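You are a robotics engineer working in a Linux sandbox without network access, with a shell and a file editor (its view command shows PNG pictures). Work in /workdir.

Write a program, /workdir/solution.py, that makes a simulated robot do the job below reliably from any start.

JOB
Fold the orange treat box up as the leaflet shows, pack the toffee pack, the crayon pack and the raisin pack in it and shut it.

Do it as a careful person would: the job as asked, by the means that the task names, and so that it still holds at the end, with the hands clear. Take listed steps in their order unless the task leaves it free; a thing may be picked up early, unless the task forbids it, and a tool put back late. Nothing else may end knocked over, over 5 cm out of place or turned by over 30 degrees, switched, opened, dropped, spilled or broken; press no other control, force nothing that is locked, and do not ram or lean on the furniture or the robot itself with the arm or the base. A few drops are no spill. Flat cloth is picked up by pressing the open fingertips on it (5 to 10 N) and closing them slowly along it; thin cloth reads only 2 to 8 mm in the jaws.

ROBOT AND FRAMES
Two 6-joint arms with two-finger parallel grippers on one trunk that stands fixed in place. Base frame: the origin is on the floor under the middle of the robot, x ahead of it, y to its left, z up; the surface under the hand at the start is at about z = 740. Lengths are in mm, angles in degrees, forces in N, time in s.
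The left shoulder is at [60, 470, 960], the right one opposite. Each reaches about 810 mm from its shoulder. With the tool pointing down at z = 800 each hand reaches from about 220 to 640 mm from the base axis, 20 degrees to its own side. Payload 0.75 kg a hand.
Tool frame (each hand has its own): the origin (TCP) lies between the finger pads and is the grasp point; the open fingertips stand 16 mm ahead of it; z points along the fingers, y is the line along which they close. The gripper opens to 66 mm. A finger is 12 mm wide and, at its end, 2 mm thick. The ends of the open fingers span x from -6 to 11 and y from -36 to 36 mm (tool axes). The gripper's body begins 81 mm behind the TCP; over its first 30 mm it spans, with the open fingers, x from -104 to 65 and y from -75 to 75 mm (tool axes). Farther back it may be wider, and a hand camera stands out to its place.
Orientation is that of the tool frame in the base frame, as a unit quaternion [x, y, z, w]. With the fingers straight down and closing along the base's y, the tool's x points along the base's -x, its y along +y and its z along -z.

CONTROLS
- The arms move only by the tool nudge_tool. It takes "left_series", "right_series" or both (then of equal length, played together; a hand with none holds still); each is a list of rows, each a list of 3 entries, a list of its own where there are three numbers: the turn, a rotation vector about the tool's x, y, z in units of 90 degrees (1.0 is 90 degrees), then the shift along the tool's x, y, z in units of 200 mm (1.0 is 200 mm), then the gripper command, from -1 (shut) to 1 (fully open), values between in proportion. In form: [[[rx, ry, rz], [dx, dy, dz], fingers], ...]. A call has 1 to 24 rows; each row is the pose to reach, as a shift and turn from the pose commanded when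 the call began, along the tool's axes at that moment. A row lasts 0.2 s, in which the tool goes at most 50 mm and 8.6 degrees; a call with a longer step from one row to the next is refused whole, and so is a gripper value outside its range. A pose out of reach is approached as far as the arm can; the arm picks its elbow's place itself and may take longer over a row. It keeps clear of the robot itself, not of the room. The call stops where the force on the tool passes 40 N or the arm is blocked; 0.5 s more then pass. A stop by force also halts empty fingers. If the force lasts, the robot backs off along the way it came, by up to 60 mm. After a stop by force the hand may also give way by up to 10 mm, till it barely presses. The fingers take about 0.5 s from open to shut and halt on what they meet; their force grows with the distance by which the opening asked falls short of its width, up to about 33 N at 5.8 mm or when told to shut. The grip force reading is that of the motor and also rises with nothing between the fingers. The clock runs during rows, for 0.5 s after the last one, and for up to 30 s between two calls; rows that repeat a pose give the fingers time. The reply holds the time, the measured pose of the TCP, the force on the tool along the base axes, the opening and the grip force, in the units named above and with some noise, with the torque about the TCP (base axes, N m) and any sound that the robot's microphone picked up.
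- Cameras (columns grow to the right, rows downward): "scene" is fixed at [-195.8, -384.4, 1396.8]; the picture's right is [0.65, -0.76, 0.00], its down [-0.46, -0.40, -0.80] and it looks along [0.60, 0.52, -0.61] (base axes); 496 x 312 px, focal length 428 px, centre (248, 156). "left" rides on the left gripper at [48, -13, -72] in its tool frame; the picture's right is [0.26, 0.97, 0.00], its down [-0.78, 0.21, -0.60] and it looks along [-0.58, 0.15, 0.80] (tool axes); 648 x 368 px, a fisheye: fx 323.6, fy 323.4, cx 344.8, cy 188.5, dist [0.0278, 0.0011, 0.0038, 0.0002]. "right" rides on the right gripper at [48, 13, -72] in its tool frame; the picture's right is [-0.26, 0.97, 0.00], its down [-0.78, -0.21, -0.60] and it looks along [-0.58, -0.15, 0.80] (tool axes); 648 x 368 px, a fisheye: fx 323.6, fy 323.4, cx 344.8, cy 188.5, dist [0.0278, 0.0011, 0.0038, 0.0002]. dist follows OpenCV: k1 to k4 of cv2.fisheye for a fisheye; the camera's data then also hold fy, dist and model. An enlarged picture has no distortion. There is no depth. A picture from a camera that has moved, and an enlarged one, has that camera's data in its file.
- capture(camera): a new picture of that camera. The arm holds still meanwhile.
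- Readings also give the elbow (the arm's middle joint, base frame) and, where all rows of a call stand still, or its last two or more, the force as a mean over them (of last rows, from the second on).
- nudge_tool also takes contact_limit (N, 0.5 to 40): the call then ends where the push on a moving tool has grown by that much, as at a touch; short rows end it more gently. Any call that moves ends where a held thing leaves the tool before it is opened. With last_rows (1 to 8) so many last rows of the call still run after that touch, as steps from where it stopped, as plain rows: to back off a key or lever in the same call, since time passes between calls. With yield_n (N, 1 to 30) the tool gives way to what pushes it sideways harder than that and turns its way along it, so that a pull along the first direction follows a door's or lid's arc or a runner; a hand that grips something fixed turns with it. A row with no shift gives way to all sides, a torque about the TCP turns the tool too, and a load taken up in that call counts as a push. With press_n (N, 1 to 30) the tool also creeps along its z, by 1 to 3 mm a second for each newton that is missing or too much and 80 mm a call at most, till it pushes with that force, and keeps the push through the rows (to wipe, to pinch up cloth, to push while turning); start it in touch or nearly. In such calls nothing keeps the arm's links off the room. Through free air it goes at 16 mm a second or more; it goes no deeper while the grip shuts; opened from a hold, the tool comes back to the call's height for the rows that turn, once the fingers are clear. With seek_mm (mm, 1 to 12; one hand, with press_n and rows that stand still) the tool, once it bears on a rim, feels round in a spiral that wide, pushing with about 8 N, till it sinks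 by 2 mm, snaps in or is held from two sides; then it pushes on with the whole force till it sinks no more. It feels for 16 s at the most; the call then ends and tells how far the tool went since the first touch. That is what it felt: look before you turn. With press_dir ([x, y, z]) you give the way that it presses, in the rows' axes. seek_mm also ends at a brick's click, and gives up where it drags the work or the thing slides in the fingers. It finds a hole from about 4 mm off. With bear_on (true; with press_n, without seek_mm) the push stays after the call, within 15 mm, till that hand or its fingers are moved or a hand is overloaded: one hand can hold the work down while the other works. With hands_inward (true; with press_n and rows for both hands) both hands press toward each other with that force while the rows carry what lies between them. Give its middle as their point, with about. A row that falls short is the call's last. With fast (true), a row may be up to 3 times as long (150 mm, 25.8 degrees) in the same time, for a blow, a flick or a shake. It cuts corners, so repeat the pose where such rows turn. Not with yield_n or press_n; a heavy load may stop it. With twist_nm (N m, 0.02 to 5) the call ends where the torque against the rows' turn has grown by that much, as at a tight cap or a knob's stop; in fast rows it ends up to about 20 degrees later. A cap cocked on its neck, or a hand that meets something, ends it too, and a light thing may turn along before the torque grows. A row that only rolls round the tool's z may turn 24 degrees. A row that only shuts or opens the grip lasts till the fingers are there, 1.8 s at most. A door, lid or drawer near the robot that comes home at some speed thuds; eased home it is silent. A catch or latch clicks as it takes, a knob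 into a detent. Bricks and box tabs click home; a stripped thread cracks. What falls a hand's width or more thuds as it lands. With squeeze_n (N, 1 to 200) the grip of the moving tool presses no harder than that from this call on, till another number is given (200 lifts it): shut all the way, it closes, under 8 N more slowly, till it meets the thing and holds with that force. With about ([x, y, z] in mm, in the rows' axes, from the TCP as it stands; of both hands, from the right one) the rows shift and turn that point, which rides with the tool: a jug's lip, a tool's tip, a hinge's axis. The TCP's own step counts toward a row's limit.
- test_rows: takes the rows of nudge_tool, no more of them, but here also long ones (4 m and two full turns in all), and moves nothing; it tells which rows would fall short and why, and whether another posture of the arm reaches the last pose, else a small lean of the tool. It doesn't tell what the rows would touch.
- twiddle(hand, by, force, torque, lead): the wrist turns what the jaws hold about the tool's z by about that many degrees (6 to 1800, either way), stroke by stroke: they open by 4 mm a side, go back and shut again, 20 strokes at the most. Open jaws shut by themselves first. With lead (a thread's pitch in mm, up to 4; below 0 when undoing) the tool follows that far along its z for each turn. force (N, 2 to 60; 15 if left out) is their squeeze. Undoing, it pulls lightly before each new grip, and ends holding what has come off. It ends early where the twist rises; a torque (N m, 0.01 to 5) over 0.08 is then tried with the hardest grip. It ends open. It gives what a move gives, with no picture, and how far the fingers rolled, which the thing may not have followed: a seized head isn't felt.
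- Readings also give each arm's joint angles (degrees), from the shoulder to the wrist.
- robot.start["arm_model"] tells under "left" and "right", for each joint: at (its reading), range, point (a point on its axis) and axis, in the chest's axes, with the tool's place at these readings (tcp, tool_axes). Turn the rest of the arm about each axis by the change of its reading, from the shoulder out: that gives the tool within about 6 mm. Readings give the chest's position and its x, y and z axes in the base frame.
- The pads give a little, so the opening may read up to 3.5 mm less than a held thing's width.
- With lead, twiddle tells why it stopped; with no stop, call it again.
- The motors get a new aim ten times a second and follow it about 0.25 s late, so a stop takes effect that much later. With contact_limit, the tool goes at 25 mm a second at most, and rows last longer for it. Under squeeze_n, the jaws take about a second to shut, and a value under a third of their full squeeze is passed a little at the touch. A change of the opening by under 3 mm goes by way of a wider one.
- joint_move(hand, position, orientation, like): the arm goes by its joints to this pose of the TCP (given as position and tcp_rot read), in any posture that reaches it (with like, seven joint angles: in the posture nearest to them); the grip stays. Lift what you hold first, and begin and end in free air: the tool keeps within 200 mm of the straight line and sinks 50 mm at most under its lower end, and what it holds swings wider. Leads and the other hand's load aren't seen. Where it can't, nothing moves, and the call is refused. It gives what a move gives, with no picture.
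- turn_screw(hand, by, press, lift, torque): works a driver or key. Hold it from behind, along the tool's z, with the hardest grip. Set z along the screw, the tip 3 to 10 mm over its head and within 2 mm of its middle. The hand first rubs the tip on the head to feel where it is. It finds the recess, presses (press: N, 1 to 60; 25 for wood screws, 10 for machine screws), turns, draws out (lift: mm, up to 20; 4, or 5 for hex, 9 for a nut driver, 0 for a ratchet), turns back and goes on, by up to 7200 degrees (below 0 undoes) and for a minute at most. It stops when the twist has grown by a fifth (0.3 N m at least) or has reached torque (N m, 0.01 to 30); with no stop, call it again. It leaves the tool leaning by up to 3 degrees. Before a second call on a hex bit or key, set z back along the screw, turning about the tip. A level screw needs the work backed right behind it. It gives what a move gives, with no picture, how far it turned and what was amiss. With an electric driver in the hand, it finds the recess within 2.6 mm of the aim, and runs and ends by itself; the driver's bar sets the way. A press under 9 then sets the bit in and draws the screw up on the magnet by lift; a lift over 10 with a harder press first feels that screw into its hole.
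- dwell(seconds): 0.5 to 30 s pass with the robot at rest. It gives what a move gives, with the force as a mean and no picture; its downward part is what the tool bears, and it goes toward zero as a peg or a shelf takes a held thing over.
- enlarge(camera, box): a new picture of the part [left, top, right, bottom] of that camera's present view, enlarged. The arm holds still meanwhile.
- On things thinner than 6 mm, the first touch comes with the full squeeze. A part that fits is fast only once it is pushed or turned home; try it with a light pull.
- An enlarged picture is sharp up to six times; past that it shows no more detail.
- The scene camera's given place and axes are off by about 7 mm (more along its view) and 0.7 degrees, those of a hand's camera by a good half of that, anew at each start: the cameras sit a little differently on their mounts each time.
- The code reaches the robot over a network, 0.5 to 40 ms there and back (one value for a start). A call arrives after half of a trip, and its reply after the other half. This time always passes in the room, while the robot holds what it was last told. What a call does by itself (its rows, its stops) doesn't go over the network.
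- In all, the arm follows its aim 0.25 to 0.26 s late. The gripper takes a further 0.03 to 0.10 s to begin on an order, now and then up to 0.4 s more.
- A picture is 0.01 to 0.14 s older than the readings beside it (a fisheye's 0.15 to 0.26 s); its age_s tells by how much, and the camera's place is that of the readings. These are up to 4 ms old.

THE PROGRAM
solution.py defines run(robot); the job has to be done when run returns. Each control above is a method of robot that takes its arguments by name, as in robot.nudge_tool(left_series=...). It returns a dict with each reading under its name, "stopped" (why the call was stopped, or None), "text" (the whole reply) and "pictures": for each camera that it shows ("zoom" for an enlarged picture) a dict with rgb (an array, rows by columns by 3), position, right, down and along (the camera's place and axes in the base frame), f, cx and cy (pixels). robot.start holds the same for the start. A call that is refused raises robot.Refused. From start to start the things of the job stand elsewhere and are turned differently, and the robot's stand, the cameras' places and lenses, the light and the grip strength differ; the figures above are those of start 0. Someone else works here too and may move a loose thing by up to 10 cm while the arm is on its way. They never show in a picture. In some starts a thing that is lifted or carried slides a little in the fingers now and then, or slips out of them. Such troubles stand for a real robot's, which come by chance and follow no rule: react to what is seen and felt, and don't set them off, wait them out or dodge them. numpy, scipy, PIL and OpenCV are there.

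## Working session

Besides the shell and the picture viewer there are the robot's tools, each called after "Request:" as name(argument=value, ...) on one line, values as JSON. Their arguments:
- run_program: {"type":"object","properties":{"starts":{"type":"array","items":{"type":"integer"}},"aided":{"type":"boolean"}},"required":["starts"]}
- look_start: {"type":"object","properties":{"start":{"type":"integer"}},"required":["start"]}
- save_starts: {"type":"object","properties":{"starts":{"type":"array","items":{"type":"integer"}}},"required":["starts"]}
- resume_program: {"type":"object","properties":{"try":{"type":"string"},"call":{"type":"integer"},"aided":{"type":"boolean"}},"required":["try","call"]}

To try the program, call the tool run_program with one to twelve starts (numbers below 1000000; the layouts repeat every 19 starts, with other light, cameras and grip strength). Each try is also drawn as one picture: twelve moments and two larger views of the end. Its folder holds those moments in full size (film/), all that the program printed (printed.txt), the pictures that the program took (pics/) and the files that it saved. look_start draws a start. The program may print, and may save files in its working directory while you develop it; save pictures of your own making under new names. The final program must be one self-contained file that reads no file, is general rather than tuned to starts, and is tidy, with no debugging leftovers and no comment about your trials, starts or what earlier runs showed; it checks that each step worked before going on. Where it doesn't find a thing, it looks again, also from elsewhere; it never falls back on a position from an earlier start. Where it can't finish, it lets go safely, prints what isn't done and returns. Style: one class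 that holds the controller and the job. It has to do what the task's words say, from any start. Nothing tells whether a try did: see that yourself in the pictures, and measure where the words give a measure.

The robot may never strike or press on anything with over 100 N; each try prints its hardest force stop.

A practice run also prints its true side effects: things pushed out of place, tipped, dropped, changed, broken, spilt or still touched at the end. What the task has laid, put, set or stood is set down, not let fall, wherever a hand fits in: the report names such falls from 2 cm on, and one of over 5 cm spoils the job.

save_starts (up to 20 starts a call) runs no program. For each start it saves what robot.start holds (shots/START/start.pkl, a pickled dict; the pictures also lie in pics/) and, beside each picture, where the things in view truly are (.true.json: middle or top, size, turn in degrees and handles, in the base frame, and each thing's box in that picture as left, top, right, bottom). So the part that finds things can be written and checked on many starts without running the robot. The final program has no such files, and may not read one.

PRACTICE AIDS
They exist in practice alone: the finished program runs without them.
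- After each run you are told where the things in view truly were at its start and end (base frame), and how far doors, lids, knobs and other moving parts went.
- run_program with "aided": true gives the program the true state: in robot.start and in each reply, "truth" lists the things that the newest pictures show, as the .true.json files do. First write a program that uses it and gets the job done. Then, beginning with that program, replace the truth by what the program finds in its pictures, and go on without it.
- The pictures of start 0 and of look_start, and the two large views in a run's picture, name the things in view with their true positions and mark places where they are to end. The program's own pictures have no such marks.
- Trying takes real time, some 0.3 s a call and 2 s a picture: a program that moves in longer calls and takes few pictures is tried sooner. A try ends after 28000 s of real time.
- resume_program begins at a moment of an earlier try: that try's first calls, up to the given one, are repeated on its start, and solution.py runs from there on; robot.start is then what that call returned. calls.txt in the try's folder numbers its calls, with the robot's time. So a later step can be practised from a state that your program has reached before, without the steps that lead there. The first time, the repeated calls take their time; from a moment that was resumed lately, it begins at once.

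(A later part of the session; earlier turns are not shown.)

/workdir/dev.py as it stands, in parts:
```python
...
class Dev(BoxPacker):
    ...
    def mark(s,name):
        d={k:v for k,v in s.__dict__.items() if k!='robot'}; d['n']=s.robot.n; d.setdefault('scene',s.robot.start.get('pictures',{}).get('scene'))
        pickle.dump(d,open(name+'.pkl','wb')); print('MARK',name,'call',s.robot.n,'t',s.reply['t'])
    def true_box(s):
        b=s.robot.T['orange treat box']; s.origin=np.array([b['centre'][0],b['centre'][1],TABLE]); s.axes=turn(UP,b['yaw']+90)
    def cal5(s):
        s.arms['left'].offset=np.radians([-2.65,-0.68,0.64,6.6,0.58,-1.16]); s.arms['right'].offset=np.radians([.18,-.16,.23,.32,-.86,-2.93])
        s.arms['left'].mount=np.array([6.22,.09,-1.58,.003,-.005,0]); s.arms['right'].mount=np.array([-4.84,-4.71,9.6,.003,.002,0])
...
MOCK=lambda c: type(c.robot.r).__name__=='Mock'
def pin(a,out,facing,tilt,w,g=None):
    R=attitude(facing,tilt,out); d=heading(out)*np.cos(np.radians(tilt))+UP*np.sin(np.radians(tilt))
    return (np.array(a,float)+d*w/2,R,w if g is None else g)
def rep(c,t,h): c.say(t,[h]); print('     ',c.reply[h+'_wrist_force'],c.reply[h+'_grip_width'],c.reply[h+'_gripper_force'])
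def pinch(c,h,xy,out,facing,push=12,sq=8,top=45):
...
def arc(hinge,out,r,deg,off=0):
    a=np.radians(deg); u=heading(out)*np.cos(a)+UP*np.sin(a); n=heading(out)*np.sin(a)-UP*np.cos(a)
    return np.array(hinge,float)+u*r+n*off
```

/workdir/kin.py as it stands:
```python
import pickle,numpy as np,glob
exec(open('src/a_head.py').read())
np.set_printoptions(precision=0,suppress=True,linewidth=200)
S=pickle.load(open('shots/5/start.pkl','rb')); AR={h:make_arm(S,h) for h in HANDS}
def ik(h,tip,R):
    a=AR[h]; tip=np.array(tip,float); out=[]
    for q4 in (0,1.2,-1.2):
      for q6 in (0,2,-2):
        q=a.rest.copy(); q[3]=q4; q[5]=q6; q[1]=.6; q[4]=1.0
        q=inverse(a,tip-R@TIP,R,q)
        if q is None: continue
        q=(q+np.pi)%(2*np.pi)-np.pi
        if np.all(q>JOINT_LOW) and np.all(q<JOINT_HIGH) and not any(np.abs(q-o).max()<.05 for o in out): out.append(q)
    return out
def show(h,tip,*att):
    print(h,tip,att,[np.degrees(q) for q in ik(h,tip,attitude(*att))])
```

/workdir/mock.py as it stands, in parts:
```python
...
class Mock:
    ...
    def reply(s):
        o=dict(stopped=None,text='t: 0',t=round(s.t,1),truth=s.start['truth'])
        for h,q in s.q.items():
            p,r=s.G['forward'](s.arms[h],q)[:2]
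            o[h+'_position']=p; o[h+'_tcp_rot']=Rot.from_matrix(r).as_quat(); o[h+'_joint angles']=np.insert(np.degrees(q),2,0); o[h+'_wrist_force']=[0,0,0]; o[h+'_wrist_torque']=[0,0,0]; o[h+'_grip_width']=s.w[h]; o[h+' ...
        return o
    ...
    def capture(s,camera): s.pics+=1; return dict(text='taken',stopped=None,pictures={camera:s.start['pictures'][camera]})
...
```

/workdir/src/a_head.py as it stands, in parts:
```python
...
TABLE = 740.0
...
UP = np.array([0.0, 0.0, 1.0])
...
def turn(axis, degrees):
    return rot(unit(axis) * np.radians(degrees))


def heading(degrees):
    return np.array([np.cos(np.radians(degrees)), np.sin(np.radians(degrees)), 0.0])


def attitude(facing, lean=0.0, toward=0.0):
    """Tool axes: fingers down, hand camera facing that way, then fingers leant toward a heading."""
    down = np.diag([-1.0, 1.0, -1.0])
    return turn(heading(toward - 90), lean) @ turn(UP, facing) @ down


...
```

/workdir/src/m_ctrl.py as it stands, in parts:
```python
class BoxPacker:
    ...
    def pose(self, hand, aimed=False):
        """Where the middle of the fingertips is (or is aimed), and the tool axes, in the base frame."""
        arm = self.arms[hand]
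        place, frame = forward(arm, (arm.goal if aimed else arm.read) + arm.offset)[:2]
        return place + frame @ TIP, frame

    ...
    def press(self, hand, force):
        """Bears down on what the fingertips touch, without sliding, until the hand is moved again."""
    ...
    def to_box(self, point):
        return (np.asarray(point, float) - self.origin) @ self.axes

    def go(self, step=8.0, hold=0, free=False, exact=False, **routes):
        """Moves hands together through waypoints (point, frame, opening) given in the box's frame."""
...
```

Request:
resume_program(try="runs/017_start5", call=17, aided=true)

```text
start 5: the program ran to its end; ended at 47 s after 19 calls; force stops 0; side effects: treat box is still touched; picture: runs/020_start5/film.png
truly, at the start (base frame, mm): orange treat box middle [399.0, 89.0, 741.0], turned -88.0 degrees; toffee pack middle [337.0, -168.0, 749.0], turned -99.0 degrees; orange treat box inside top [403.0, 89.0, 743.0], turned -88.0 degrees; crayon pack middle [540.0, -110.0, 748.0], turned -93.0 degrees; raisin pack middle [519.0, -186.0, 749.0], turned -90.0 degrees; orange treat box back wall middle [475.0, 91.0, 741.0], turned to -0.0 degrees (shut 90.0, open 0.0); orange treat box front wall middle [323.0, 86.0, 741.0], turned to 0.0 degrees (shut 90.0, open 0.0); orange treat box left outer wall middle [395.0, 197.0, 741.0], turned to -0.0 degrees (shut 90.0, open 0.0); orange treat box left back ear middle [470.0, 193.0, 741.0], turned to 0.0 degrees (shut 90.0, open 0.0); orange treat box left front ear middle [321.0, 188.0, 741.0], turned to -0.0 degrees (shut 90.0, open 0.0); orange treat box left wall top middle [394.0, 224.0, 741.0], turned to -0.0 degrees (shut 90.0, open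 0.0); orange treat box right outer wall middle [403.0, -19.0, 741.0], turned to -0.0 degrees (shut 90.0, open 0.0); orange treat box left inner wall middle [393.0, 251.0, 741.0], turned to 0.0 degrees (shut 90.0, open 0.0); orange treat box right back ear middle [477.0, -11.0, 741.0], turned to 0.0 degrees (shut 90.0, open 0.0); orange treat box right front ear middle [328.0, -16.0, 741.0], turned to -0.0 degrees (shut 90.0, open 0.0); orange treat box lid middle [549.0, 94.0, 741.0], turned to -0.0 degrees (shut 90.0, open 0.0)
truly, at the end (base frame, mm): orange treat box middle [405.0, 77.0, 741.0], turned -87.0 degrees; toffee pack middle [337.0, -168.0, 749.0], turned -99.0 degrees; orange treat box inside top [409.0, 77.0, 743.0], turned -87.0 degrees; crayon pack middle [540.0, -110.0, 748.0], turned -93.0 degrees; raisin pack middle [519.0, -186.0, 749.0], turned -90.0 degrees; orange treat box right outer wall middle [411.0, -31.0, 742.0], turned to 0.3 degrees (shut 90.0, open 0.0); orange treat box left front ear middle [325.0, 173.0, 750.0], turned to 22.7 degrees (shut 90.0, open 0.0); orange treat box back wall middle [481.0, 81.0, 742.0], turned to 0.0 degrees (shut 90.0, open 0.0); orange treat box front wall middle [329.0, 73.0, 742.0], turned to 0.7 degrees (shut 90.0, open 0.0); orange treat box right back ear middle [485.0, -21.0, 742.0], turned to 0.1 degrees (shut 90.0, open 0.0); orange treat box right front ear middle [336.0, -29.0, 742.0], turned to 0.3 degrees (shut 90.0, open 0.0); orange treat box left outer wall middle [399.0, 185.0, 742.0], turned to 0.4 degrees (shut 90.0, open 0.0); orange treat box right inner wall middle [414.0, -86.0, 742.0], turned to -0.0 degrees (shut 90.0, open 0.0); orange treat box left wall top middle [397.0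, 213.0, 742.0], turned to -0.0 degrees (shut 90.0, open 0.0); orange treat box lid middle [555.0, 85.0, 742.0], turned to -0.1 degrees (shut 90.0, open 0.0); orange treat box left inner wall middle [396.0, 240.0, 742.0], turned to -0.0 degrees (shut 90.0, open 0.0)
truly, parts that move: orange treat box back wall turns from 90 (shut) to 0 (open) degrees: -0 at the start, -0 to 0.1 on the way, 0 at the end; orange treat box front wall turns from 90 (shut) to 0 (open) degrees: 0 at the start, 0 to 2.6 on the way, 0.7 at the end; orange treat box left outer wall turns from 90 (shut) to 0 (open) degrees: -0 at the start, -0 to 0.4 on the way, 0.4 at the end; orange treat box left back ear turns from 90 (shut) to 0 (open) degrees: 0 at the start, 0 to 0 on the way, 0 at the end; orange treat box left front ear turns from 90 (shut) to 0 (open) degrees: -0 at the start, -0 to 22.7 on the way, 22.7 at the end; orange treat box left wall top turns from 90 (shut) to 0 (open) degrees: -0 at the start, -0 to -0 on the way, -0 at the end; orange treat box right outer wall turns from 90 (shut) to 0 (open) degrees: -0 at the start, -0 to 0.3 on the way, 0.3 at the end; orange treat box left inner wall turns from 90 (shut) to 0 (open) degrees: 0 at the start, 0 to 0 on the way, -0 at the end
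21 near L[-71.1  41.5  17.1] e[ 2.6 -3.5  2.2] box[-1. -1.  1.] 0 t0 lfe=23
[32.3 -0.   6.9]
22 z 4.0 L[-73.3  46.2   9.9] e[ 0.4  1.2 -1. ] box[-1. -1.  1.] 0 t0 lfe=23
      [0.1, 0.4, 1.3] 65.9 0.0
23 z 1.5 L[-73.1  45.4   8.4] e[0.6 0.4 0. ] box[-1. -1.  1.] 0 t0 lfe=23
      [-1.0, 1.8, 12.7] 65.9 0.0
MARK wedge call 23 t 34.0
24 x -101 L[-69.4  43.4   8.8] e[-0.7 -1.6 -0.4] box[-1. -1.  1.] 0 t0 lfe=23
      [-4.3, 2.6, 0.9] 65.9 0.1
25 x -96 L[-69.   42.9   8.5] e[-5.3 -2.1 -0.6] box[-1. -1.  1.] 0 t0 lfe=23
      [-7.9, 5.4, 3.1] 65.9 0.3
26 x -90 L[-68.   42.2   7.9] e[-10.3  -2.8  -1.2] box[-0. -1.  1.] -1 t0 lfe=23
      [-12.5, 4.7, 4.9] 65.9 0.5
28 up 6 L[-65.3  42.5  10.6] e[-7.8 -2.5 -3.8] box[ 2. -2.  1.] -2 t0 F=3 lfe=23
      [-9.1, 0.3, -4.2] 65.9 0.2
29 up 12 L[-54.   44.3  21.1] e[ 2.7 -0.7  1.6] box[ 3. -3.  1.] -2 t0 F=1 lfe=23
      [-0.8, 0.9, -3.0] 65.9 0.0
30 up 18 L[-53.6  43.8  26.6] e[ 1.7 -1.2  2.2] box[ 3. -3.  1.] -2 t0 F=1 lfe=23
      [-0.9, 1.6, -2.0] 65.9 0.0
31 up 24 L[-50.9  43.9  31.1] e[ 2.7 -1.1  2. ] box[ 3. -3.  1.] -2 t0 F=1 lfe=23
      [-0.7, 0.4, -1.9] 65.9 0.0
32 up 30 L[-49.9  44.5  35.7] e[ 1.4 -0.5  2.1] box[ 3. -3.  1.] -2 t0 F=1 lfe=23
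      [-0.5, -0.3, -0.4] 65.9 0.0
33 up 40 L[-44.   44.9  43.5] e[ 2.4 -0.1  3. ] box[ 3. -3.  1.] -2 t0 F=1 lfe=23
      [-0.4, 0.9, -2.7] 65.9 0.1
34 up 50 L[-38.6  45.1  48. ] e[1.8 0.1 1.5] box[ 3. -3.  1.] -2 t0 F=1 lfe=23
      [-0.8, 1.0, -2.5] 65.9 0.0
MARK up call 35 t 45.1
36 off L[-70.1  44.4  55.8] e[ 2.7 -0.6  2.5] box[ 3. -3.  1.] -2 t0 F=1 lfe=23
      [2.6, -3.2, -1.2] 65.9 0.0
```

```bash
cd /workdir
cat > ex/e5.py <<'E'
def run(robot):
    c=Dev(robot,state='/workdir/runs/017_start5/held.pkl'); h='left'
    A=attitude(0,48,-90); E=(-81,80,1.5); P=np.array([-51.5,0,1.5])
    c.go(step=20,exact=True,left=[((-81,140,30),A,30),(arc(E,90,58,33),)])
    c.go(step=5,exact=True,left=[(arc(E,90,30,42),)]); rep(c,'in',h)
    c.options=dict(squeeze_n=200); c.go(step=5,hold=3,left=[(arc(E,90,30,42),A,0)]); rep(c,'grip',h)
    c.robot.capture(camera=h); c.mark('grip'); g=arc(E,90,30,42)
    for a in (5,10,15,20,30,40,50):
        R=turn((0,1,0),a); c.go(step=6,hold=1,left=[(P+R@(g-P),turn((0,1,0),a*.6)@A)]); rep(c,'up %d'%a,h)
    c.robot.capture(camera=h); c.mark('up')
    c.go(step=6,hold=3,left=[(P+R@(g-P),None,30)]); rep(c,'open',h)
    c.go(step=8,hold=1,left=[(P+R@(arc(E,90,70,42)-P),)]); rep(c,'off',h)
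E
./b ex/e5.py && python3 mock.py 5 2>&1| grep -i "gap\|mock\|^left\|Error\|GiveUp"
```

```text
mock ok t=18 calls=15 pics=2
left [ 17.  26. 115.  60.  40. -70.] [ 32.  37. 139. 103.  62. -16.]
```

Request:
resume_program(try="runs/017_start5", call=17, aided=true)

```text
start 5: the program ran to its end; ended at 43 s after 17 calls; force stops 0; side effects: treat box is still touched; picture: runs/021_start5/film.png
truly, at the start (base frame, mm): orange treat box middle [399.0, 89.0, 741.0], turned -88.0 degrees; toffee pack middle [337.0, -168.0, 749.0], turned -99.0 degrees; orange treat box inside top [403.0, 89.0, 743.0], turned -88.0 degrees; crayon pack middle [540.0, -110.0, 748.0], turned -93.0 degrees; raisin pack middle [519.0, -186.0, 749.0], turned -90.0 degrees; orange treat box back wall middle [475.0, 91.0, 741.0], turned to -0.0 degrees (shut 90.0, open 0.0); orange treat box front wall middle [323.0, 86.0, 741.0], turned to 0.0 degrees (shut 90.0, open 0.0); orange treat box left outer wall middle [395.0, 197.0, 741.0], turned to -0.0 degrees (shut 90.0, open 0.0); orange treat box left back ear middle [470.0, 193.0, 741.0], turned to 0.0 degrees (shut 90.0, open 0.0); orange treat box left front ear middle [321.0, 188.0, 741.0], turned to -0.0 degrees (shut 90.0, open 0.0); orange treat box left wall top middle [394.0, 224.0, 741.0], turned to -0.0 degrees (shut 90.0, open 0.0); orange treat box right outer wall middle [403.0, -19.0, 741.0], turned to -0.0 degrees (shut 90.0, open 0.0); orange treat box left inner wall middle [393.0, 251.0, 741.0], turned to 0.0 degrees (shut 90.0, open 0.0); orange treat box right back ear middle [477.0, -11.0, 741.0], turned to 0.0 degrees (shut 90.0, open 0.0); orange treat box right front ear middle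 [328.0, -16.0, 741.0], turned to -0.0 degrees (shut 90.0, open 0.0); orange treat box lid middle [549.0, 94.0, 741.0], turned to -0.0 degrees (shut 90.0, open 0.0)
truly, at the end (base frame, mm): orange treat box middle [402.0, 80.0, 741.0], turned -86.0 degrees; toffee pack middle [337.0, -168.0, 749.0], turned -99.0 degrees; orange treat box inside top [406.0, 80.0, 743.0], turned -86.0 degrees; crayon pack middle [540.0, -110.0, 748.0], turned -93.0 degrees; raisin pack middle [519.0, -186.0, 749.0], turned -90.0 degrees; orange treat box left wall top middle [393.0, 215.0, 742.0], turned to -0.0 degrees (shut 90.0, open 0.0); orange treat box left inner wall middle [392.0, 242.0, 742.0], turned to -0.0 degrees (shut 90.0, open 0.0); orange treat box right outer wall middle [408.0, -28.0, 742.0], turned to 0.5 degrees (shut 90.0, open 0.0); orange treat box left outer wall middle [395.0, 188.0, 742.0], turned to 0.3 degrees (shut 90.0, open 0.0); orange treat box left front ear middle [323.0, 175.0, 755.0], turned to 23.4 degrees (shut 90.0, open 0.0); orange treat box back wall middle [478.0, 84.0, 742.0], turned to 0.1 degrees (shut 90.0, open 0.0); orange treat box front wall middle [327.0, 75.0, 746.0], turned to 11.7 degrees (shut 90.0, open 0.0); orange treat box right back ear middle [482.0, -18.0, 742.0], turned to 0.4 degrees (shut 90.0, open 0.0); orange treat box right wall top middle [410.0, -56.0, 742.0], turned to -0.0 degrees (shut 90.0, open 0.0); orange treat box right front ear middle [334.0, -27.0, 746.0], turned to 0.2 degrees (shut 90.0, open 0.0); orange treat box left back ear middle [470.0, 186.0, 742.0], turned to 0.0 degrees (shut 90.0, open 0.0)
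truly, parts that move: orange treat box back wall turns from 90 (shut) to 0 (open) degrees: -0 at the start, -0 to 0.1 on the way, 0.1 at the end; orange treat box front wall turns from 90 (shut) to 0 (open) degrees: 0 at the start, 0 to 30.4 on the way, 11.7 at the end; orange treat box left outer wall turns from 90 (shut) to 0 (open) degrees: -0 at the start, -0 to 0.4 on the way, 0.3 at the end; orange treat box left back ear turns from 90 (shut) to 0 (open) degrees: 0 at the start, 0 to 0 on the way, 0 at the end; orange treat box left front ear turns from 90 (shut) to 0 (open) degrees: -0 at the start, -0 to 42.6 on the way, 23.4 at the end; orange treat box left wall top turns from 90 (shut) to 0 (open) degrees: -0 at the start, -0 to -0 on the way, -0 at the end; orange treat box right outer wall turns from 90 (shut) to 0 (open) degrees: -0 at the start, -0 to 0.5 on the way, 0.5 at the end; orange treat box left inner wall turns from 90 (shut) to 0 (open) degrees: 0 at the start, 0 to 0 on the way, -0 at the end
22 in L[-81.1 102.   21.8] e[-0.1 -0.2  0.3] box[-1. -1.  1.] 0 t0 lfe=24
      [-2.0, 1.4, 2.5] 29.8 0.1
23 grip L[-79.9 101.9  21.9] e[ 1.1 -0.4  0.4] box[-1. -1.  1.] 0 t0 lfe=42
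      [1.8, -4.9, 0.0] 1.9 33.2
MARK grip call 24 t 31.6
25 up 5 L[-79.7 101.8  23.4] e[-0.6 -0.5 -0.7] box[-1.  0.  1.] 0 t0 F=4 lfe=42
      [-1.1, -4.7, -0.3] 1.9 32.8
26 up 10 L[-78.3 101.9  24.6] e[-1.2 -0.4 -1.8] box[-1.  0.  1.] 0 t0 F=7 lfe=42
      [-2.9, -3.7, -2.8] 1.9 33.3
27 up 15 L[-76.9 102.1  27.3] e[-2.1 -0.2 -1.3] box[-1.  0.  2.] 0 t0 F=10 lfe=42
      [-2.1, -4.8, -3.1] 1.9 32.8
28 up 20 L[-75.5 102.3  28. ] e[-3.2  0.  -2.5] box[-1.  0.  2.] -1 t0 F=13 lfe=42
      [-3.1, -4.3, -4.3] 1.9 33.9
29 up 30 L[-71.4 102.6  30.2] e[-4.4  0.3 -3.5] box[-1.  0.  2.] -1 t0 F=19 lfe=42
      [-4.6, -2.2, -3.8] 1.9 32.9
30 up 40 L[-67.9 102.7  31.4] e[-6.7  0.4 -4.4] box[-1.  0.  2.] -1 t0 F=24 lfe=42
      [-6.1, 0.1, -2.2] 1.9 33.0
31 up 50 L[-63.6 102.8  33. ] e[-8.5  0.6 -4.1] box[0. 0. 1.] -1 t0 F=30 lfe=43
      [-7.4, -1.2, -1.8] 1.9 32.8
MARK up call 32 t 40.3
33 open L[-55.4 102.3  36.4] e[-0.3 -0.  -0.6] box[0. 0. 1.] -1 t0 F=12 lfe=40
      [-0.1, 0.2, -2.4] 29.8 0.2
34 off L[-35.9 132.8  53.2] e[-1.3  0.8 -1. ] box[0. 0. 1.] -1 t0 F=12 lfe=23
      [-1.5, -0.1, -2.0] 29.8 0.0
```

```bash
cd /workdir
cat >> dev.py <<'E'
def drag(c,h,goal,th,at=(0,20),force=7):
    G=lambda *r,**k:c.go(**k,**{h:list(r)}); A=attitude(0)
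    G(((*at,60),A,66),((*at,10),),step=30,exact=True); G(((*at,4),),step=3,hold=1)
    c.arms[h].push=-force*UP*(not MOCK(c)); G(((*at,5),),step=3); rep(c,'pressed',h)
    p,R=c.pose(h); p=c.to_box(p); R=c.axes.T@R
    c.origin=np.array([*goal,TABLE]); c.axes=turn(UP,th)
    G((p,A),step=6,hold=1); rep(c,'dragged',h)
    c.arms[h].push=np.zeros(3); G((p+[0,0,4],),(p+[0,0,50],),step=10); rep(c,'up',h)
    if not MOCK(c): c.robot.capture(camera=h); c.true_box()
E
cat > ex/e6.py <<'E'
def run(robot):
    c=Dev(robot); c.cal5(); c.true_box(); h='left'
    tb=(lambda:None) if MOCK(c) else c.true_box
    drag(c,h,(350,125),0); c.mark('canon')
    pinch(c,h,(25,127),90,0,15,10,40); tb()
    pinch(c,h,(160,53),90,0,15,10,32); tb()
    pinch(c,h,(-39,30),180,-90,18,12,38); tb()
    c.mark('pinched')
E
./b ex/e6.py && python3 mock.py 5 2>&1| grep -i "gap\|mock\|^left\|Error\|GiveUp"
```

```text
  File "/workdir/mock.py", line 43, in <module>
    raise GiveUp("the %s hand cannot reach %s" % (hand, np.round(to_tip)))
<run_path>.GiveUp: the left hand cannot reach [510. 201. 759.]
```

```bash
cd /workdir && python3 - <<'E'
from kin import *
# max wrist reach
a=AR['left']; print(a.points, a.tcp)
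for x,y in ((500,205),(480,205),(460,205),(460,240)):
    print((x,y),[t for t in range(0,60,5) if ik('left',(x,y,760),attitude(0,t,90))])
for x,y in ((350,-30),(320,-30)):
    print('R inner',(x,y),[t for t in range(0,60,5) if ik('left',(x,y,760),attitude(0,t,-90))],[t for t in range(0,60,5) if ik('right',(x,y,760),attitude(0,t,-90))])
for x,y in ((500,40),(460,40)):
    print('R wing',(x,y),[t for t in range(0,60,5) if ik('left',(x,y,760),attitude(0,t,-90))])
E
```

```text
[[  60.  470.  912.]
 [  60.  470.  960.]
 [ 200.  323. 1189.]
 [ 337.  179. 1173.]
 [ 406.  107. 1164.]
 [ 404.  108. 1060.]] [403. 109. 965.]
(500, 205) [0, 5, 10, 15, 20, 25, 30]
(480, 205) [0, 5, 10, 15, 20, 25, 30, 35]
(460, 205) [0, 5, 10, 15, 20, 25, 30, 35, 40]
(460, 240) [0, 5, 10, 15, 20, 25, 30, 35, 40, 45, 50]
R inner (350, -30) [0, 5, 10, 15, 20, 25, 30, 35, 40, 45, 50, 55] [0, 5, 10, 15, 20]
R inner (320, -30) [0, 5, 10, 15, 20, 25, 30, 35, 40, 45, 50, 55] [0, 5, 10, 15, 20]
R wing (500, 40) [10, 15, 20, 25, 30, 35, 40, 45, 50, 55]
R wing (460, 40) [0, 5, 10, 15, 20, 25, 30, 35, 40, 45, 50, 55]
```

```bash
cd /workdir && sed -i 's/15,10,32)/15,10,24)/' ex/e6.py && ./b ex/e6.py && python3 mock.py 5 2>&1| grep -i "gap\|mock\|^left\|Error\|GiveUp"
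```

```text
mock ok t=44 calls=29 pics=0
left [ 31.  19.  47. -34.  34. -58.] [ 59.  62. 117.  18.  86.  61.]
```

Request:
run_program(starts=[5], aided=true)

```text
start 5: the program crashed; ended at 36 s after 28 calls; force stops 0; side effects: treat box lid is still touched; treat box left dust is still touched; picture: runs/022_start5/film.png
truly, at the start (base frame, mm): orange treat box middle [399.0, 89.0, 741.0], turned -88.0 degrees; toffee pack middle [337.0, -168.0, 749.0], turned -99.0 degrees; orange treat box inside top [403.0, 89.0, 743.0], turned -88.0 degrees; crayon pack middle [540.0, -110.0, 748.0], turned -93.0 degrees; raisin pack middle [519.0, -186.0, 749.0], turned -90.0 degrees; orange treat box back wall middle [475.0, 91.0, 741.0], turned to -0.0 degrees (shut 90.0, open 0.0); orange treat box front wall middle [323.0, 86.0, 741.0], turned to 0.0 degrees (shut 90.0, open 0.0); orange treat box left outer wall middle [395.0, 197.0, 741.0], turned to -0.0 degrees (shut 90.0, open 0.0); orange treat box left back ear middle [470.0, 193.0, 741.0], turned to 0.0 degrees (shut 90.0, open 0.0); orange treat box left front ear middle [321.0, 188.0, 741.0], turned to -0.0 degrees (shut 90.0, open 0.0); orange treat box left wall top middle [394.0, 224.0, 741.0], turned to -0.0 degrees (shut 90.0, open 0.0); orange treat box right outer wall middle [403.0, -19.0, 741.0], turned to -0.0 degrees (shut 90.0, open 0.0); orange treat box left inner wall middle [393.0, 251.0, 741.0], turned to 0.0 degrees (shut 90.0, open 0.0); orange treat box right back ear middle [477.0, -11.0, 741.0], turned to 0.0 degrees (shut 90.0, open 0.0); orange treat box right front ear middle [328.0, -16.0, 741.0], turned to -0.0 degrees (shut 90.0, open 0.0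); orange treat box lid middle [549.0, 94.0, 741.0], turned to -0.0 degrees (shut 90.0, open 0.0)
truly, at the end (base frame, mm): orange treat box middle [378.0, 100.0, 742.0], turned -85.0 degrees; toffee pack middle [337.0, -168.0, 749.0], turned -99.0 degrees; orange treat box inside top [382.0, 101.0, 743.0], turned -85.0 degrees; crayon pack middle [540.0, -110.0, 748.0], turned -93.0 degrees; raisin pack middle [519.0, -186.0, 749.0], turned -90.0 degrees; orange treat box left lid wing middle [522.0, 202.0, 741.0], turned to 0.2 degrees (shut 90.0, open 0.0); orange treat box lid middle [528.0, 113.0, 741.0], turned to 0.0 degrees (shut 90.0, open 0.0); orange treat box left back ear middle [444.0, 208.0, 742.0], turned to 0.1 degrees (shut 90.0, open 0.0); orange treat box tuck flap middle [599.0, 119.0, 741.0], turned to 0.1 degrees (shut 90.0, open 0.0); orange treat box back wall middle [454.0, 107.0, 742.0], turned to -0.0 degrees (shut 90.0, open 0.0); ball of twine middle [633.0, 315.0, 776.0], turned -98.0 degrees; orange treat box left outer wall middle [369.0, 208.0, 742.0], turned to 0.0 degrees (shut 90.0, open 0.0); orange treat box left wall top middle [367.0, 236.0, 742.0], turned to 1.2 degrees (shut 90.0, open 0.0); orange treat box right lid wing middle [537.0, 24.0, 741.0], turned to 0.0 degrees (shut 90.0, open 0.0); tipped twine middle [470.0, 366.0, 742.0]; orange treat box left inner wall middle [365.0, 262.0, 748.0], turned to 15.2 degrees (shut 90.0, open 0.0)
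truly, parts that move: orange treat box back wall turns from 90 (shut) to 0 (open) degrees: -0 at the start, -0 to 0.1 on the way, -0 at the end; orange treat box front wall turns from 90 (shut) to 0 (open) degrees: 0 at the start, 0 to 0.1 on the way, 0.1 at the end; orange treat box left outer wall turns from 90 (shut) to 0 (open) degrees: -0 at the start, -0.3 to -0 on the way, 0 at the end; orange treat box left back ear turns from 90 (shut) to 0 (open) degrees: 0 at the start, 0 to 0.1 on the way, 0.1 at the end; orange treat box left front ear turns from 90 (shut) to 0 (open) degrees: -0 at the start, -0 to -0 on the way, 0 at the end; orange treat box left wall top turns from 90 (shut) to 0 (open) degrees: -0 at the start, -0 to 5.1 on the way, 1.2 at the end; orange treat box right outer wall turns from 90 (shut) to 0 (open) degrees: -0 at the start, -0 to -0 on the way, 0 at the end; orange treat box left inner wall turns from 90 (shut) to 0 (open) degrees: 0 at the start, 0 to 41.2 on the way, 15.2 at the end
6 pressed L[-0.6 21.3  4.2] e[-0.6  1.3 -0.8] box[-1.  1.  1.] 0 t0 
      [3.2, -4.7, 3.4] 65.9 0.1
7 dragged L[-1.  21.   4.3] e[-0.3 -0.3  0.1] box[ 21. -17.   1.] 2 t0 
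      [4.4, -3.0, 0.7] 65.9 0.1
8 up L[-0.3 20.8 55.4] e[ 0.3 -0.5  1.2] box[ 21. -16.   2.] 2 t0 
      [-0.2, 0.1, -2.8] 65.9 0.0
MARK canon call 9 t 11.8
17 squeeze L[ 25.  158.1   2.7] e[0.  2.6 0.5] box[-1.  0.  2.] 0 t0 lt=1
      [-3.8, 7.0, 21.2] 56.0 9.6
18 tilted L[ 23.8 142.4  20.4] e[-1.2 -5.1 -1.9] box[ 7. -9.  2.] 3 t0 lt=5 li=41
      [0.8, 13.1, 27.2] 52.5 7.8
20 away L[ 27.8 157.9  75.5] e[2.8 0.8 2.1] box[ 7. -9.  2.] 3 t0 lt=1 li=15
      [2.3, -2.6, -0.8] 65.9 0.0
28 squeeze L[161.5  83.6   2.6] e[1.5 2.2 0.4] box[0. 0. 2.] 0 t0 lt=1 li=15
      [-5.4, 4.5, 21.5] 57.3 9.6
Traceback (most recent call last):
  File "solution.py", line 373, in run
    pinch(c,h,(160,53),90,0,15,10,24); tb()
    ~~~~~^^^^^^^^^^^^^^^^^^^^^^^^^^^^
  File "solution.py", line 352, in pinch
    G(*[pin(a(3.5+t/25),out,facing,t,57.5-t*t/420,36) for t in np.linspace(0,top,10)],step=12); rep(c,'tilted',h)
    ~^^^^^^^^^^^^^^^^^^^^^^^^^^^^^^^^^^^^^^^^^^^^^^^^^^^^^^^^^^^^^^^^^^^^^^^^^^^^^^^^^^^^^^^^^
  File "solution.py", line 347, in <lambda>
    a=lambda z:(xy[0],xy[1],z); G=lambda *r,**k:c.go(**k,**{h:list(r)})
                                                ~~~~^^^^^^^^^^^^^^^^^^^
  File "solution.py", line 283, in go
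    paths[hand] = self.plan(hand, poses, step)
                  ~~~~~~~~~^^^^^^^^^^^^^^^^^^^
  File "solution.py", line 246, in plan
    raise GiveUp("the %s hand cannot reach %s" % (hand, np.round(to_tip)))
<run_path>.GiveUp: the left hand cannot reach [530. 193. 753.]
```

```bash
cd /workdir && sed -i 's/def drag(c,h,goal,th,at=(0,20),force=7)/def drag(c,h,goal,th,at=(0,20),force=10)/; s/G(((\*at,5),),step=3); rep(c,.pressed.,h)/G(((*at,3),),step=3); rep(c,"pressed",h)/; s/p,R=c.pose(h); p=c.to_box(p); R=c.axes.T@R/p=c.to_box(c.pose(h)[0]); p[2]=3/' dev.py && cat > ex/e6.py <<'E'
def run(robot):
    c=Dev(robot); c.cal5(); c.true_box(); h='left'
    tb=(lambda:None) if MOCK(c) else c.true_box
    drag(c,h,(345,130),0); c.mark('canon')
    pinch(c,h,(160,53),90,0,15,10,24); tb(); c.mark('wing')
    pinch(c,h,(-39,30),180,-90,18,12,38); tb()
    c.mark('pinched')
E
./b ex/e6.py && python3 mock.py 5 2>&1| grep -i "gap\|mock\|^left\|Error\|GiveUp"
```

```text
mock ok t=33 calls=21 pics=0
left [ 31.  21.  51. -25.  35. -59.] [ 60.  60. 114.  18.  84.  50.]
```

Request:
run_program(starts=[5], aided=true)

```text
start 5: the program ran to its end; ended at 42 s after 29 calls; force stops 0; side effects: none; picture: runs/023_start5/film.png
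truly, at the start (base frame, mm): orange treat box middle [399.0, 89.0, 741.0], turned -88.0 degrees; toffee pack middle [337.0, -168.0, 749.0], turned -99.0 degrees; orange treat box inside top [403.0, 89.0, 743.0], turned -88.0 degrees; crayon pack middle [540.0, -110.0, 748.0], turned -93.0 degrees; raisin pack middle [519.0, -186.0, 749.0], turned -90.0 degrees; orange treat box back wall middle [475.0, 91.0, 741.0], turned to -0.0 degrees (shut 90.0, open 0.0); orange treat box front wall middle [323.0, 86.0, 741.0], turned to 0.0 degrees (shut 90.0, open 0.0); orange treat box left outer wall middle [395.0, 197.0, 741.0], turned to -0.0 degrees (shut 90.0, open 0.0); orange treat box left back ear middle [470.0, 193.0, 741.0], turned to 0.0 degrees (shut 90.0, open 0.0); orange treat box left front ear middle [321.0, 188.0, 741.0], turned to -0.0 degrees (shut 90.0, open 0.0); orange treat box left wall top middle [394.0, 224.0, 741.0], turned to -0.0 degrees (shut 90.0, open 0.0); orange treat box right outer wall middle [403.0, -19.0, 741.0], turned to -0.0 degrees (shut 90.0, open 0.0); orange treat box left inner wall middle [393.0, 251.0, 741.0], turned to 0.0 degrees (shut 90.0, open 0.0); orange treat box right back ear middle [477.0, -11.0, 741.0], turned to 0.0 degrees (shut 90.0, open 0.0); orange treat box right front ear middle [328.0, -16.0, 741.0], turned to -0.0 degrees (shut 90.0, open 0.0); orange treat box lid middle [549.0, 94.0, 741.0], turned to -0.0 degrees (shut 90.0, open 0.0)
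truly, at the end (base frame, mm): orange treat box middle [366.0, 108.0, 741.0], turned -87.0 degrees; toffee pack middle [337.0, -168.0, 749.0], turned -99.0 degrees; orange treat box inside top [370.0, 108.0, 743.0], turned -87.0 degrees; crayon pack middle [540.0, -110.0, 748.0], turned -93.0 degrees; raisin pack middle [519.0, -186.0, 749.0], turned -90.0 degrees; orange treat box front wall middle [290.0, 104.0, 742.0], turned to 1.0 degrees (shut 90.0, open 0.0); orange treat box left front ear middle [287.0, 206.0, 742.0], turned to 0.0 degrees (shut 90.0, open 0.0); orange treat box left outer wall middle [361.0, 215.0, 742.0], turned to 0.9 degrees (shut 90.0, open 0.0); orange treat box right front ear middle [296.0, 2.0, 742.0], turned to 0.2 degrees (shut 90.0, open 0.0); orange treat box left wall top middle [360.0, 243.0, 742.0], turned to -0.0 degrees (shut 90.0, open 0.0); orange treat box back wall middle [442.0, 111.0, 742.0], turned to 0.0 degrees (shut 90.0, open 0.0); orange treat box right outer wall middle [371.0, 0.0, 742.0], turned to 0.2 degrees (shut 90.0, open 0.0); orange treat box left inner wall middle [359.0, 270.0, 743.0], turned to -0.0 degrees (shut 90.0, open 0.0); orange treat box left back ear middle [436.0, 213.0, 742.0], turned to 0.4 degrees (shut 90.0, open 0.0); orange treat box right wall top middle [372.0, -28.0, 742.0], turned to -0.1 degrees (shut 90.0, open 0.0); orange treat box right back ear middle [445.0, 9.0, 742.0], turned to 0.3 degrees (shut 90.0, open 0.0)
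truly, parts that move: orange treat box back wall turns from 90 (shut) to 0 (open) degrees: -0 at the start, -0.1 to 0.1 on the way, 0 at the end; orange treat box front wall turns from 90 (shut) to 0 (open) degrees: 0 at the start, 0 to 1 on the way, 1 at the end; orange treat box left outer wall turns from 90 (shut) to 0 (open) degrees: -0 at the start, -0 to 1 on the way, 0.9 at the end; orange treat box left back ear turns from 90 (shut) to 0 (open) degrees: 0 at the start, 0 to 0.4 on the way, 0.4 at the end; orange treat box left front ear turns from 90 (shut) to 0 (open) degrees: -0 at the start, -0 to -0 on the way, 0 at the end; orange treat box left wall top turns from 90 (shut) to 0 (open) degrees: -0 at the start, -0 to -0 on the way, -0 at the end; orange treat box right outer wall turns from 90 (shut) to 0 (open) degrees: -0 at the start, -0 to 0.2 on the way, 0.2 at the end; orange treat box left inner wall turns from 90 (shut) to 0 (open) degrees: 0 at the start, 0 to 0 on the way, -0 at the end
5 pressed L[ 0.5 20.1  4. ] e[0.5 0.1 1. ] box[0. 0. 1.] 0 t0 
      [-1.0, -0.5, 15.0] 65.6 0.0
6 dragged L[ 2.8 19.8  4.3] e[ 2.3 -0.2  1.3] box[ 14. -10.   1.] 2 t0 
      [3.9, -4.5, 5.0] 65.9 0.1
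7 up L[ 2.5 17.7 55.3] e[ 2.  -2.3  2.3] box[ 13. -10.   1.] 2 t0 
      [-0.3, 0.2, -2.1] 65.9 0.1
MARK canon call 8 t 11.0
16 squeeze L[160.8  84.6   2.6] e[0.8 3.1 0.4] box[0. 1. 2.] 0 t0 
      [-2.5, 4.2, 17.9] 57.6 9.3
17 tilted L[160.7  75.9  14. ] e[ 0.7 -2.8 -1.9] box[ 2. -9.  2.] 2 t0 lw=33
      [-4.8, 12.9, 22.8] 54.7 9.7
19 away L[159.   84.8  66.9] e[-1.  -0.1 -1.3] box[  1. -12.   2.] 1 t0 lw=11
      [6.0, -4.2, -0.5] 65.9 0.1
MARK wing call 19 t 26.5
26 squeeze L[-69.2  30.6   2.6] e[-1.7  0.6  0.4] box[ 2. -0.  1.] -0 t0 
      [-2.5, 0.7, 20.2] 59.8 9.4
27 tilted L[-49.5  34.8  13.8] e[10.8  4.8 -7.8] box[5. 2. 1.] -1 t0 F=1 lo=1
      [-8.4, -4.5, 23.8] 33.3 0.0
29 away L[-68.6  27.2  74.5] e[ 0.8 -2.8  1.7] box[ 7. -0.  1.] -0 t0 F=1 lo=1
      [2.4, -3.3, -1.0] 65.9 0.0
MARK pinched call 29 t 42.0
```

```bash
cd /workdir
cat >> dev.py <<'E'
def hold(c,h,xy,A,force=12,via=()):
    G=lambda *r,**k:c.go(**k,**{h:list(r)})
    G(*via,((*xy,70),A,66),((*xy,11),),step=30,exact=True); G(((*xy,4),),step=3,hold=1); c.press(h,force)
def unhold(c,h,up=70):
    p=c.to_box(c.pose(h)[0]); c.go(step=15,**{h:[(p+[0,0,6],),(p+[0,0,up],)]})
def wallpath(P,out,lo,hi,r=37):
    return [(arc(P,out,48,a)-[0,0,12] if a<=70 else arc(P,out,r,a,3),) for a in list(np.arange(lo,hi,8))+[hi]]
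E
cat > ex/e7.py <<'E'
def run(robot):
    c=Dev(robot,state='/workdir/runs/023_start5/wing.pkl'); h='left'
    tb=(lambda:None) if MOCK(c) else c.true_box
    pinch(c,h,(-70,68),90,0,12,8,38); tb()
    hold(c,'right',(5,-20),attitude(70,35,70)); tb()
    A=attitude(0,48,-90); E=(-82,80,1.5); P=np.array([-51.5,0,1.5])
    c.go(step=20,exact=True,left=[((-82,145,30),A,30),(arc(E,90,58,33),)])
    g=arc(E,90,30,42); c.go(step=5,left=[(g,)])
    c.options=dict(squeeze_n=200); c.go(step=5,hold=3,left=[(g,A,0)]); rep(c,'grip',h)
    c.go(step=8,hold=1,left=[(P+turn((0,1,0),a)@(g-P),turn((0,1,0),a*.5)@A) for a in range(10,71,10)]); rep(c,'up',h)
    p,R=c.pose(h); p=c.to_box(p); R=c.axes.T@R
    c.go(step=6,hold=1,left=[(p,None,40)]); c.go(step=15,left=[(p-R[:,2]*50,)]); rep(c,'off',h)
    unhold(c,'right'); B=attitude(45,40,45); P=(-51.5,-28,1.5)
    c.go(step=30,right=[((-120,-40,60),B,0)]); tb()
    hold(c,'left',(80,0),attitude(0),15,via=[((20,100,110),)]); tb(); c.mark('swap'); h='right'
    c.go(step=15,exact=True,right=[((-108,-28,8),)])
    for lo,hi in ((20,60),(68,95),(103,115),(123,140),(148,160),(168,174)):
        c.go(step=6,hold=1,right=wallpath(P,180,lo,hi)); rep(c,'to %d'%hi,h)
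    c.robot.capture(camera=h)
    c.go(step=12,hold=1,right=[(arc(P,180,39,a,3),) for a in range(160,59,-20)]); rep(c,'back',h); c.mark('front'); c.robot.capture(camera=h)
E
./b ex/e7.py && python3 mock.py 5 2>&1| grep -i "gap\|mock\|^left\|^right\|Error\|GiveUp"
```

```text
   GAP call 10 [126 104  83  64  50  42  32  31  19   3  -2  -8   2  12  12]
   GAP call 11 [13 14 16 16]
   GAP call 31 [16 11  8  7  7]
   GAP call 32 [4 1 0 0]
   GAP call 33 [-1 -2 -2]
   GAP call 34 [ 1  5  8 14 19 26 32 39 46 53 59 59]
mock ok t=57 calls=34 pics=2
left [ 12.  11.  68. -23.  23. -79.] [ 63.  52. 148. 106.  82.  72.]
right [ 53.  13.  73. -71.  14. -39.] [78. 54. 98. 31. 84. 95.]
```

```bash
cd /workdir && python3 - <<'E'
s=open('ex/e7.py').read()
s=s.replace("""    hold(c,'right',(5,-20),attitude(70,35,70)); tb()
    A=attitude(0,48,-90);""","""    A=attitude(0,48,-90); c.go(step=30,left=[((-82,145,50),A,30)])
    hold(c,'right',(5,-20),attitude(70,35,70)); tb()
    A=attitude(0,48,-90);""")
s=s.replace("(80,0),attitude(0),15","(92,5),attitude(0),15")
s=s.replace("rep(c,'to %d'%hi,h)\n","rep(c,'to %d'%hi,h)\n        if hi==115: unhold(c,'left'); c.go(step=30,left=[((90,110,90),)])\n")
open('ex/e7.py','w').write(s)
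E
./b ex/e7.py && python3 mock.py 5 2>&1| grep -i "gap\|mock\|^left\|^right\|Error\|GiveUp"
```

```text
mock ok t=61 calls=37 pics=2
left [ 12.   9.  68. -23.  25. -79.] [ 63.  52. 149. 106.  82.  72.]
right [ 53.  13.  73. -71.  14. -39.] [78. 54. 98. 31. 84. 95.]
```

Request:
resume_program(try="runs/023_start5", call=19, aided=true)

```text
start 5: the program crashed; ended at 80 s after 36 calls; force stops 0; side effects: treat box back is still touched; picture: runs/024_start5/film.png
truly, at the start (base frame, mm): orange treat box middle [399.0, 89.0, 741.0], turned -88.0 degrees; toffee pack middle [337.0, -168.0, 749.0], turned -99.0 degrees; orange treat box inside top [403.0, 89.0, 743.0], turned -88.0 degrees; crayon pack middle [540.0, -110.0, 748.0], turned -93.0 degrees; raisin pack middle [519.0, -186.0, 749.0], turned -90.0 degrees; orange treat box back wall middle [475.0, 91.0, 741.0], turned to -0.0 degrees (shut 90.0, open 0.0); orange treat box front wall middle [323.0, 86.0, 741.0], turned to 0.0 degrees (shut 90.0, open 0.0); orange treat box left outer wall middle [395.0, 197.0, 741.0], turned to -0.0 degrees (shut 90.0, open 0.0); orange treat box left back ear middle [470.0, 193.0, 741.0], turned to 0.0 degrees (shut 90.0, open 0.0); orange treat box left front ear middle [321.0, 188.0, 741.0], turned to -0.0 degrees (shut 90.0, open 0.0); orange treat box left wall top middle [394.0, 224.0, 741.0], turned to -0.0 degrees (shut 90.0, open 0.0); orange treat box right outer wall middle [403.0, -19.0, 741.0], turned to -0.0 degrees (shut 90.0, open 0.0); orange treat box left inner wall middle [393.0, 251.0, 741.0], turned to 0.0 degrees (shut 90.0, open 0.0); orange treat box right back ear middle [477.0, -11.0, 741.0], turned to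 0.0 degrees (shut 90.0, open 0.0); orange treat box right front ear middle [328.0, -16.0, 741.0], turned to -0.0 degrees (shut 90.0, open 0.0); orange treat box lid middle [549.0, 94.0, 741.0], turned to -0.0 degrees (shut 90.0, open 0.0)
truly, at the end (base frame, mm): orange treat box middle [367.0, 93.0, 742.0], turned -86.0 degrees; toffee pack middle [337.0, -168.0, 749.0], turned -99.0 degrees; orange treat box inside top [371.0, 93.0, 743.0], turned -86.0 degrees; crayon pack middle [540.0, -110.0, 748.0], turned -93.0 degrees; raisin pack middle [519.0, -186.0, 749.0], turned -90.0 degrees; orange treat box back wall middle [443.0, 98.0, 741.0], turned to 0.0 degrees (shut 90.0, open 0.0); orange treat box lid middle [517.0, 103.0, 741.0], turned to 0.1 degrees (shut 90.0, open 0.0); orange treat box front wall middle [291.0, 88.0, 746.0], turned to 9.5 degrees (shut 90.0, open 0.0); orange treat box left back ear middle [434.0, 200.0, 742.0], turned to 0.4 degrees (shut 90.0, open 0.0); orange treat box left lid wing middle [512.0, 192.0, 745.0], turned to 11.0 degrees (shut 90.0, open 0.0); orange treat box right front ear middle [300.0, -14.0, 746.0], turned to 0.1 degrees (shut 90.0, open 0.0); orange treat box right back ear middle [448.0, -4.0, 742.0], turned to 0.3 degrees (shut 90.0, open 0.0); orange treat box right lid wing middle [524.0, 14.0, 742.0], turned to 0.2 degrees (shut 90.0, open 0.0); orange treat box tuck flap middle [587.0, 108.0, 742.0], turned to 0.3 degrees (shut 90.0, open 0.0); orange treat box left outer wall middle [359.0, 201.0, 742.0], turned to 0.7 degrees (shut 90.0, open 0.0); orange treat box right outer wall middle [374.0, -15.0, 742.0], turned to 0.5 degrees (shut 90.0, open 0.0)
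truly, parts that move: orange treat box back wall turns from 90 (shut) to 0 (open) degrees: -0 at the start, -0.1 to 0.1 on the way, 0 at the end; orange treat box front wall turns from 90 (shut) to 0 (open) degrees: 0 at the start, 0 to 35.2 on the way, 9.5 at the end; orange treat box left outer wall turns from 90 (shut) to 0 (open) degrees: -0 at the start, -0 to 0.7 on the way, 0.7 at the end; orange treat box left back ear turns from 90 (shut) to 0 (open) degrees: 0 at the start, 0 to 0.4 on the way, 0.4 at the end; orange treat box left front ear turns from 90 (shut) to 0 (open) degrees: -0 at the start, -0 to 46.9 on the way, 20.3 at the end; orange treat box left wall top turns from 90 (shut) to 0 (open) degrees: -0 at the start, -0 to -0 on the way, 0 at the end; orange treat box right outer wall turns from 90 (shut) to 0 (open) degrees: -0 at the start, -0 to 0.7 on the way, 0.5 at the end; orange treat box left inner wall turns from 90 (shut) to 0 (open) degrees: 0 at the start, 0 to 0 on the way, -0 at the end
27 squeeze L[-69.1  99.4   2.6] e[0.9 3.  0.3] box[1. 1. 2.] -0 t0 lw=11
      [-0.9, 5.7, 16.3] 56.3 9.3
28 tilted L[-68.3  87.6  20.7] e[ 1.7 -1.7 -0.9] box[ 4. -1.  2.] 1 t0 lfe=47 lw=11
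      [-1.2, 13.4, 26.7] 52.5 7.8
30 away L[-70.2  97.3  74.4] e[-0.2 -1.1  1.6] box[ 5. -4.  2.] 2 t0 lfe=19
      [2.4, -4.2, -0.1] 65.9 0.1
43 grip L[-83.6 101.4  26. ] e[-1.6 -0.9  4.5] box[ 2. -5.  1.] 1 t0 lfe=40 lo=1
      [-8.4, 11.4, 9.5] 1.9 32.5
44 up L[-55.8 101.5  39.1] e[-12.8  -0.8   2.1] box[ 4. -7.  1.] -1 t0 F=35 lfe=42 lo=1
      [-13.9, 4.0, 12.3] 1.9 32.7
46 off L[-35.  137.5  64.8] e[-0.3 -0.7 -0.9] box[ 4. -7.  1.] -1 t0 F=10 lfe=20 lo=1
      [-0.8, 0.1, -1.8] 39.7 0.0
MARK swap call 54 t 79.5
   ! 55 right hand out of reach, approached as far as the arm can: row 1 (row 1: the arm would meet the robot's body; short by 10.0 mm and 0.0 degrees)
Traceback (most recent call last):
  File "solution.py", line 391, in run
    c.go(step=15,exact=True,right=[((-108,-28,8),)])
    ~~~~^^^^^^^^^^^^^^^^^^^^^^^^^^^^^^^^^^^^^^^^^^^^
  File "solution.py", line 284, in go
    self.follow(paths, hold=max(hold, int(exact)), free=free or exact)
    ~~~~~~~~~~~^^^^^^^^^^^^^^^^^^^^^^^^^^^^^^^^^^^^^^^^^^^^^^^^^^^^^^^
  File "solution.py", line 225, in follow
    self.send(tracks)
    ~~~~~~~~~^^^^^^^^
  File "solution.py", line 206, in send
    raise GiveUp("a move was cut short: %s" % (self.reply["stopped"] or "out of reach"))
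<run_path>.GiveUp: a move was cut short: out of reach
```

```bash
cd /workdir
cat >> dev.py <<'E'
def pinch2(c,h,edge,out,facing,push=15,sq=10,top=40):
    xy=np.array(edge)-heading(out)[:2]*61.5
    a=lambda z:(xy[0],xy[1],z); G=lambda *r,**k:c.go(**k,**{h:list(r)})
    G(pin(a(60),out,facing,-2.6,66),pin(a(10),out,facing,-2.6,66),step=30,exact=True)
    G(pin(a(3),out,facing,-2.6,66),step=3,hold=1); G(pin(a(3),out,facing,-2.6,57),step=2,hold=1); rep(c,'closed',h)
    c.arms[h].push=-push*UP*(not MOCK(c)); G(pin(a(3.5),out,facing,-2.6,57),step=3)
    c.options=dict(squeeze_n=sq); G(pin(a(3.5),out,facing,-2.6,55,40),step=6,hold=1); rep(c,'squeeze',h)
    w0=55 if MOCK(c) else c.reply[h+'_grip_width']
    G(*[pin(a(3.5+t/25),out,facing,t,w0-t*t/450,40) for t in np.linspace(0,top,10)],step=12,hold=3); rep(c,'tilted',h)
    c.arms[h].push=np.zeros(3); w=w0-top*top/450
    G(pin(a(8),out,facing,top,w,40),pin(a(10),out,facing,top,66,66),step=6,hold=1)
    G(pin(a(60),out,facing,top*.6,66,66),step=20); rep(c,'away',h)
E
cat > ex/e8.py <<'E'
def run(robot):
    c=Dev(robot,state='/workdir/runs/023_start5/wing.pkl'); h='left'
    tb=(lambda:None) if MOCK(c) else c.true_box
    pinch2(c,h,(-98,88),180,-90,15,10,38); tb(); c.mark('f')
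    pinch2(c,h,(97.5,90),0,-90,15,10,38); tb(); c.mark('b')
    c.robot.capture(camera=h)
E
./b ex/e8.py && python3 mock.py 5 2>&1| grep -i "gap\|mock\|^left\|^right\|Error\|GiveUp"
```

```text
mock ok t=27 calls=18 pics=1
left [ 38.  18.  64. -86.  27. -61.] [ 55.  47. 119.  17.  77.  37.]
```

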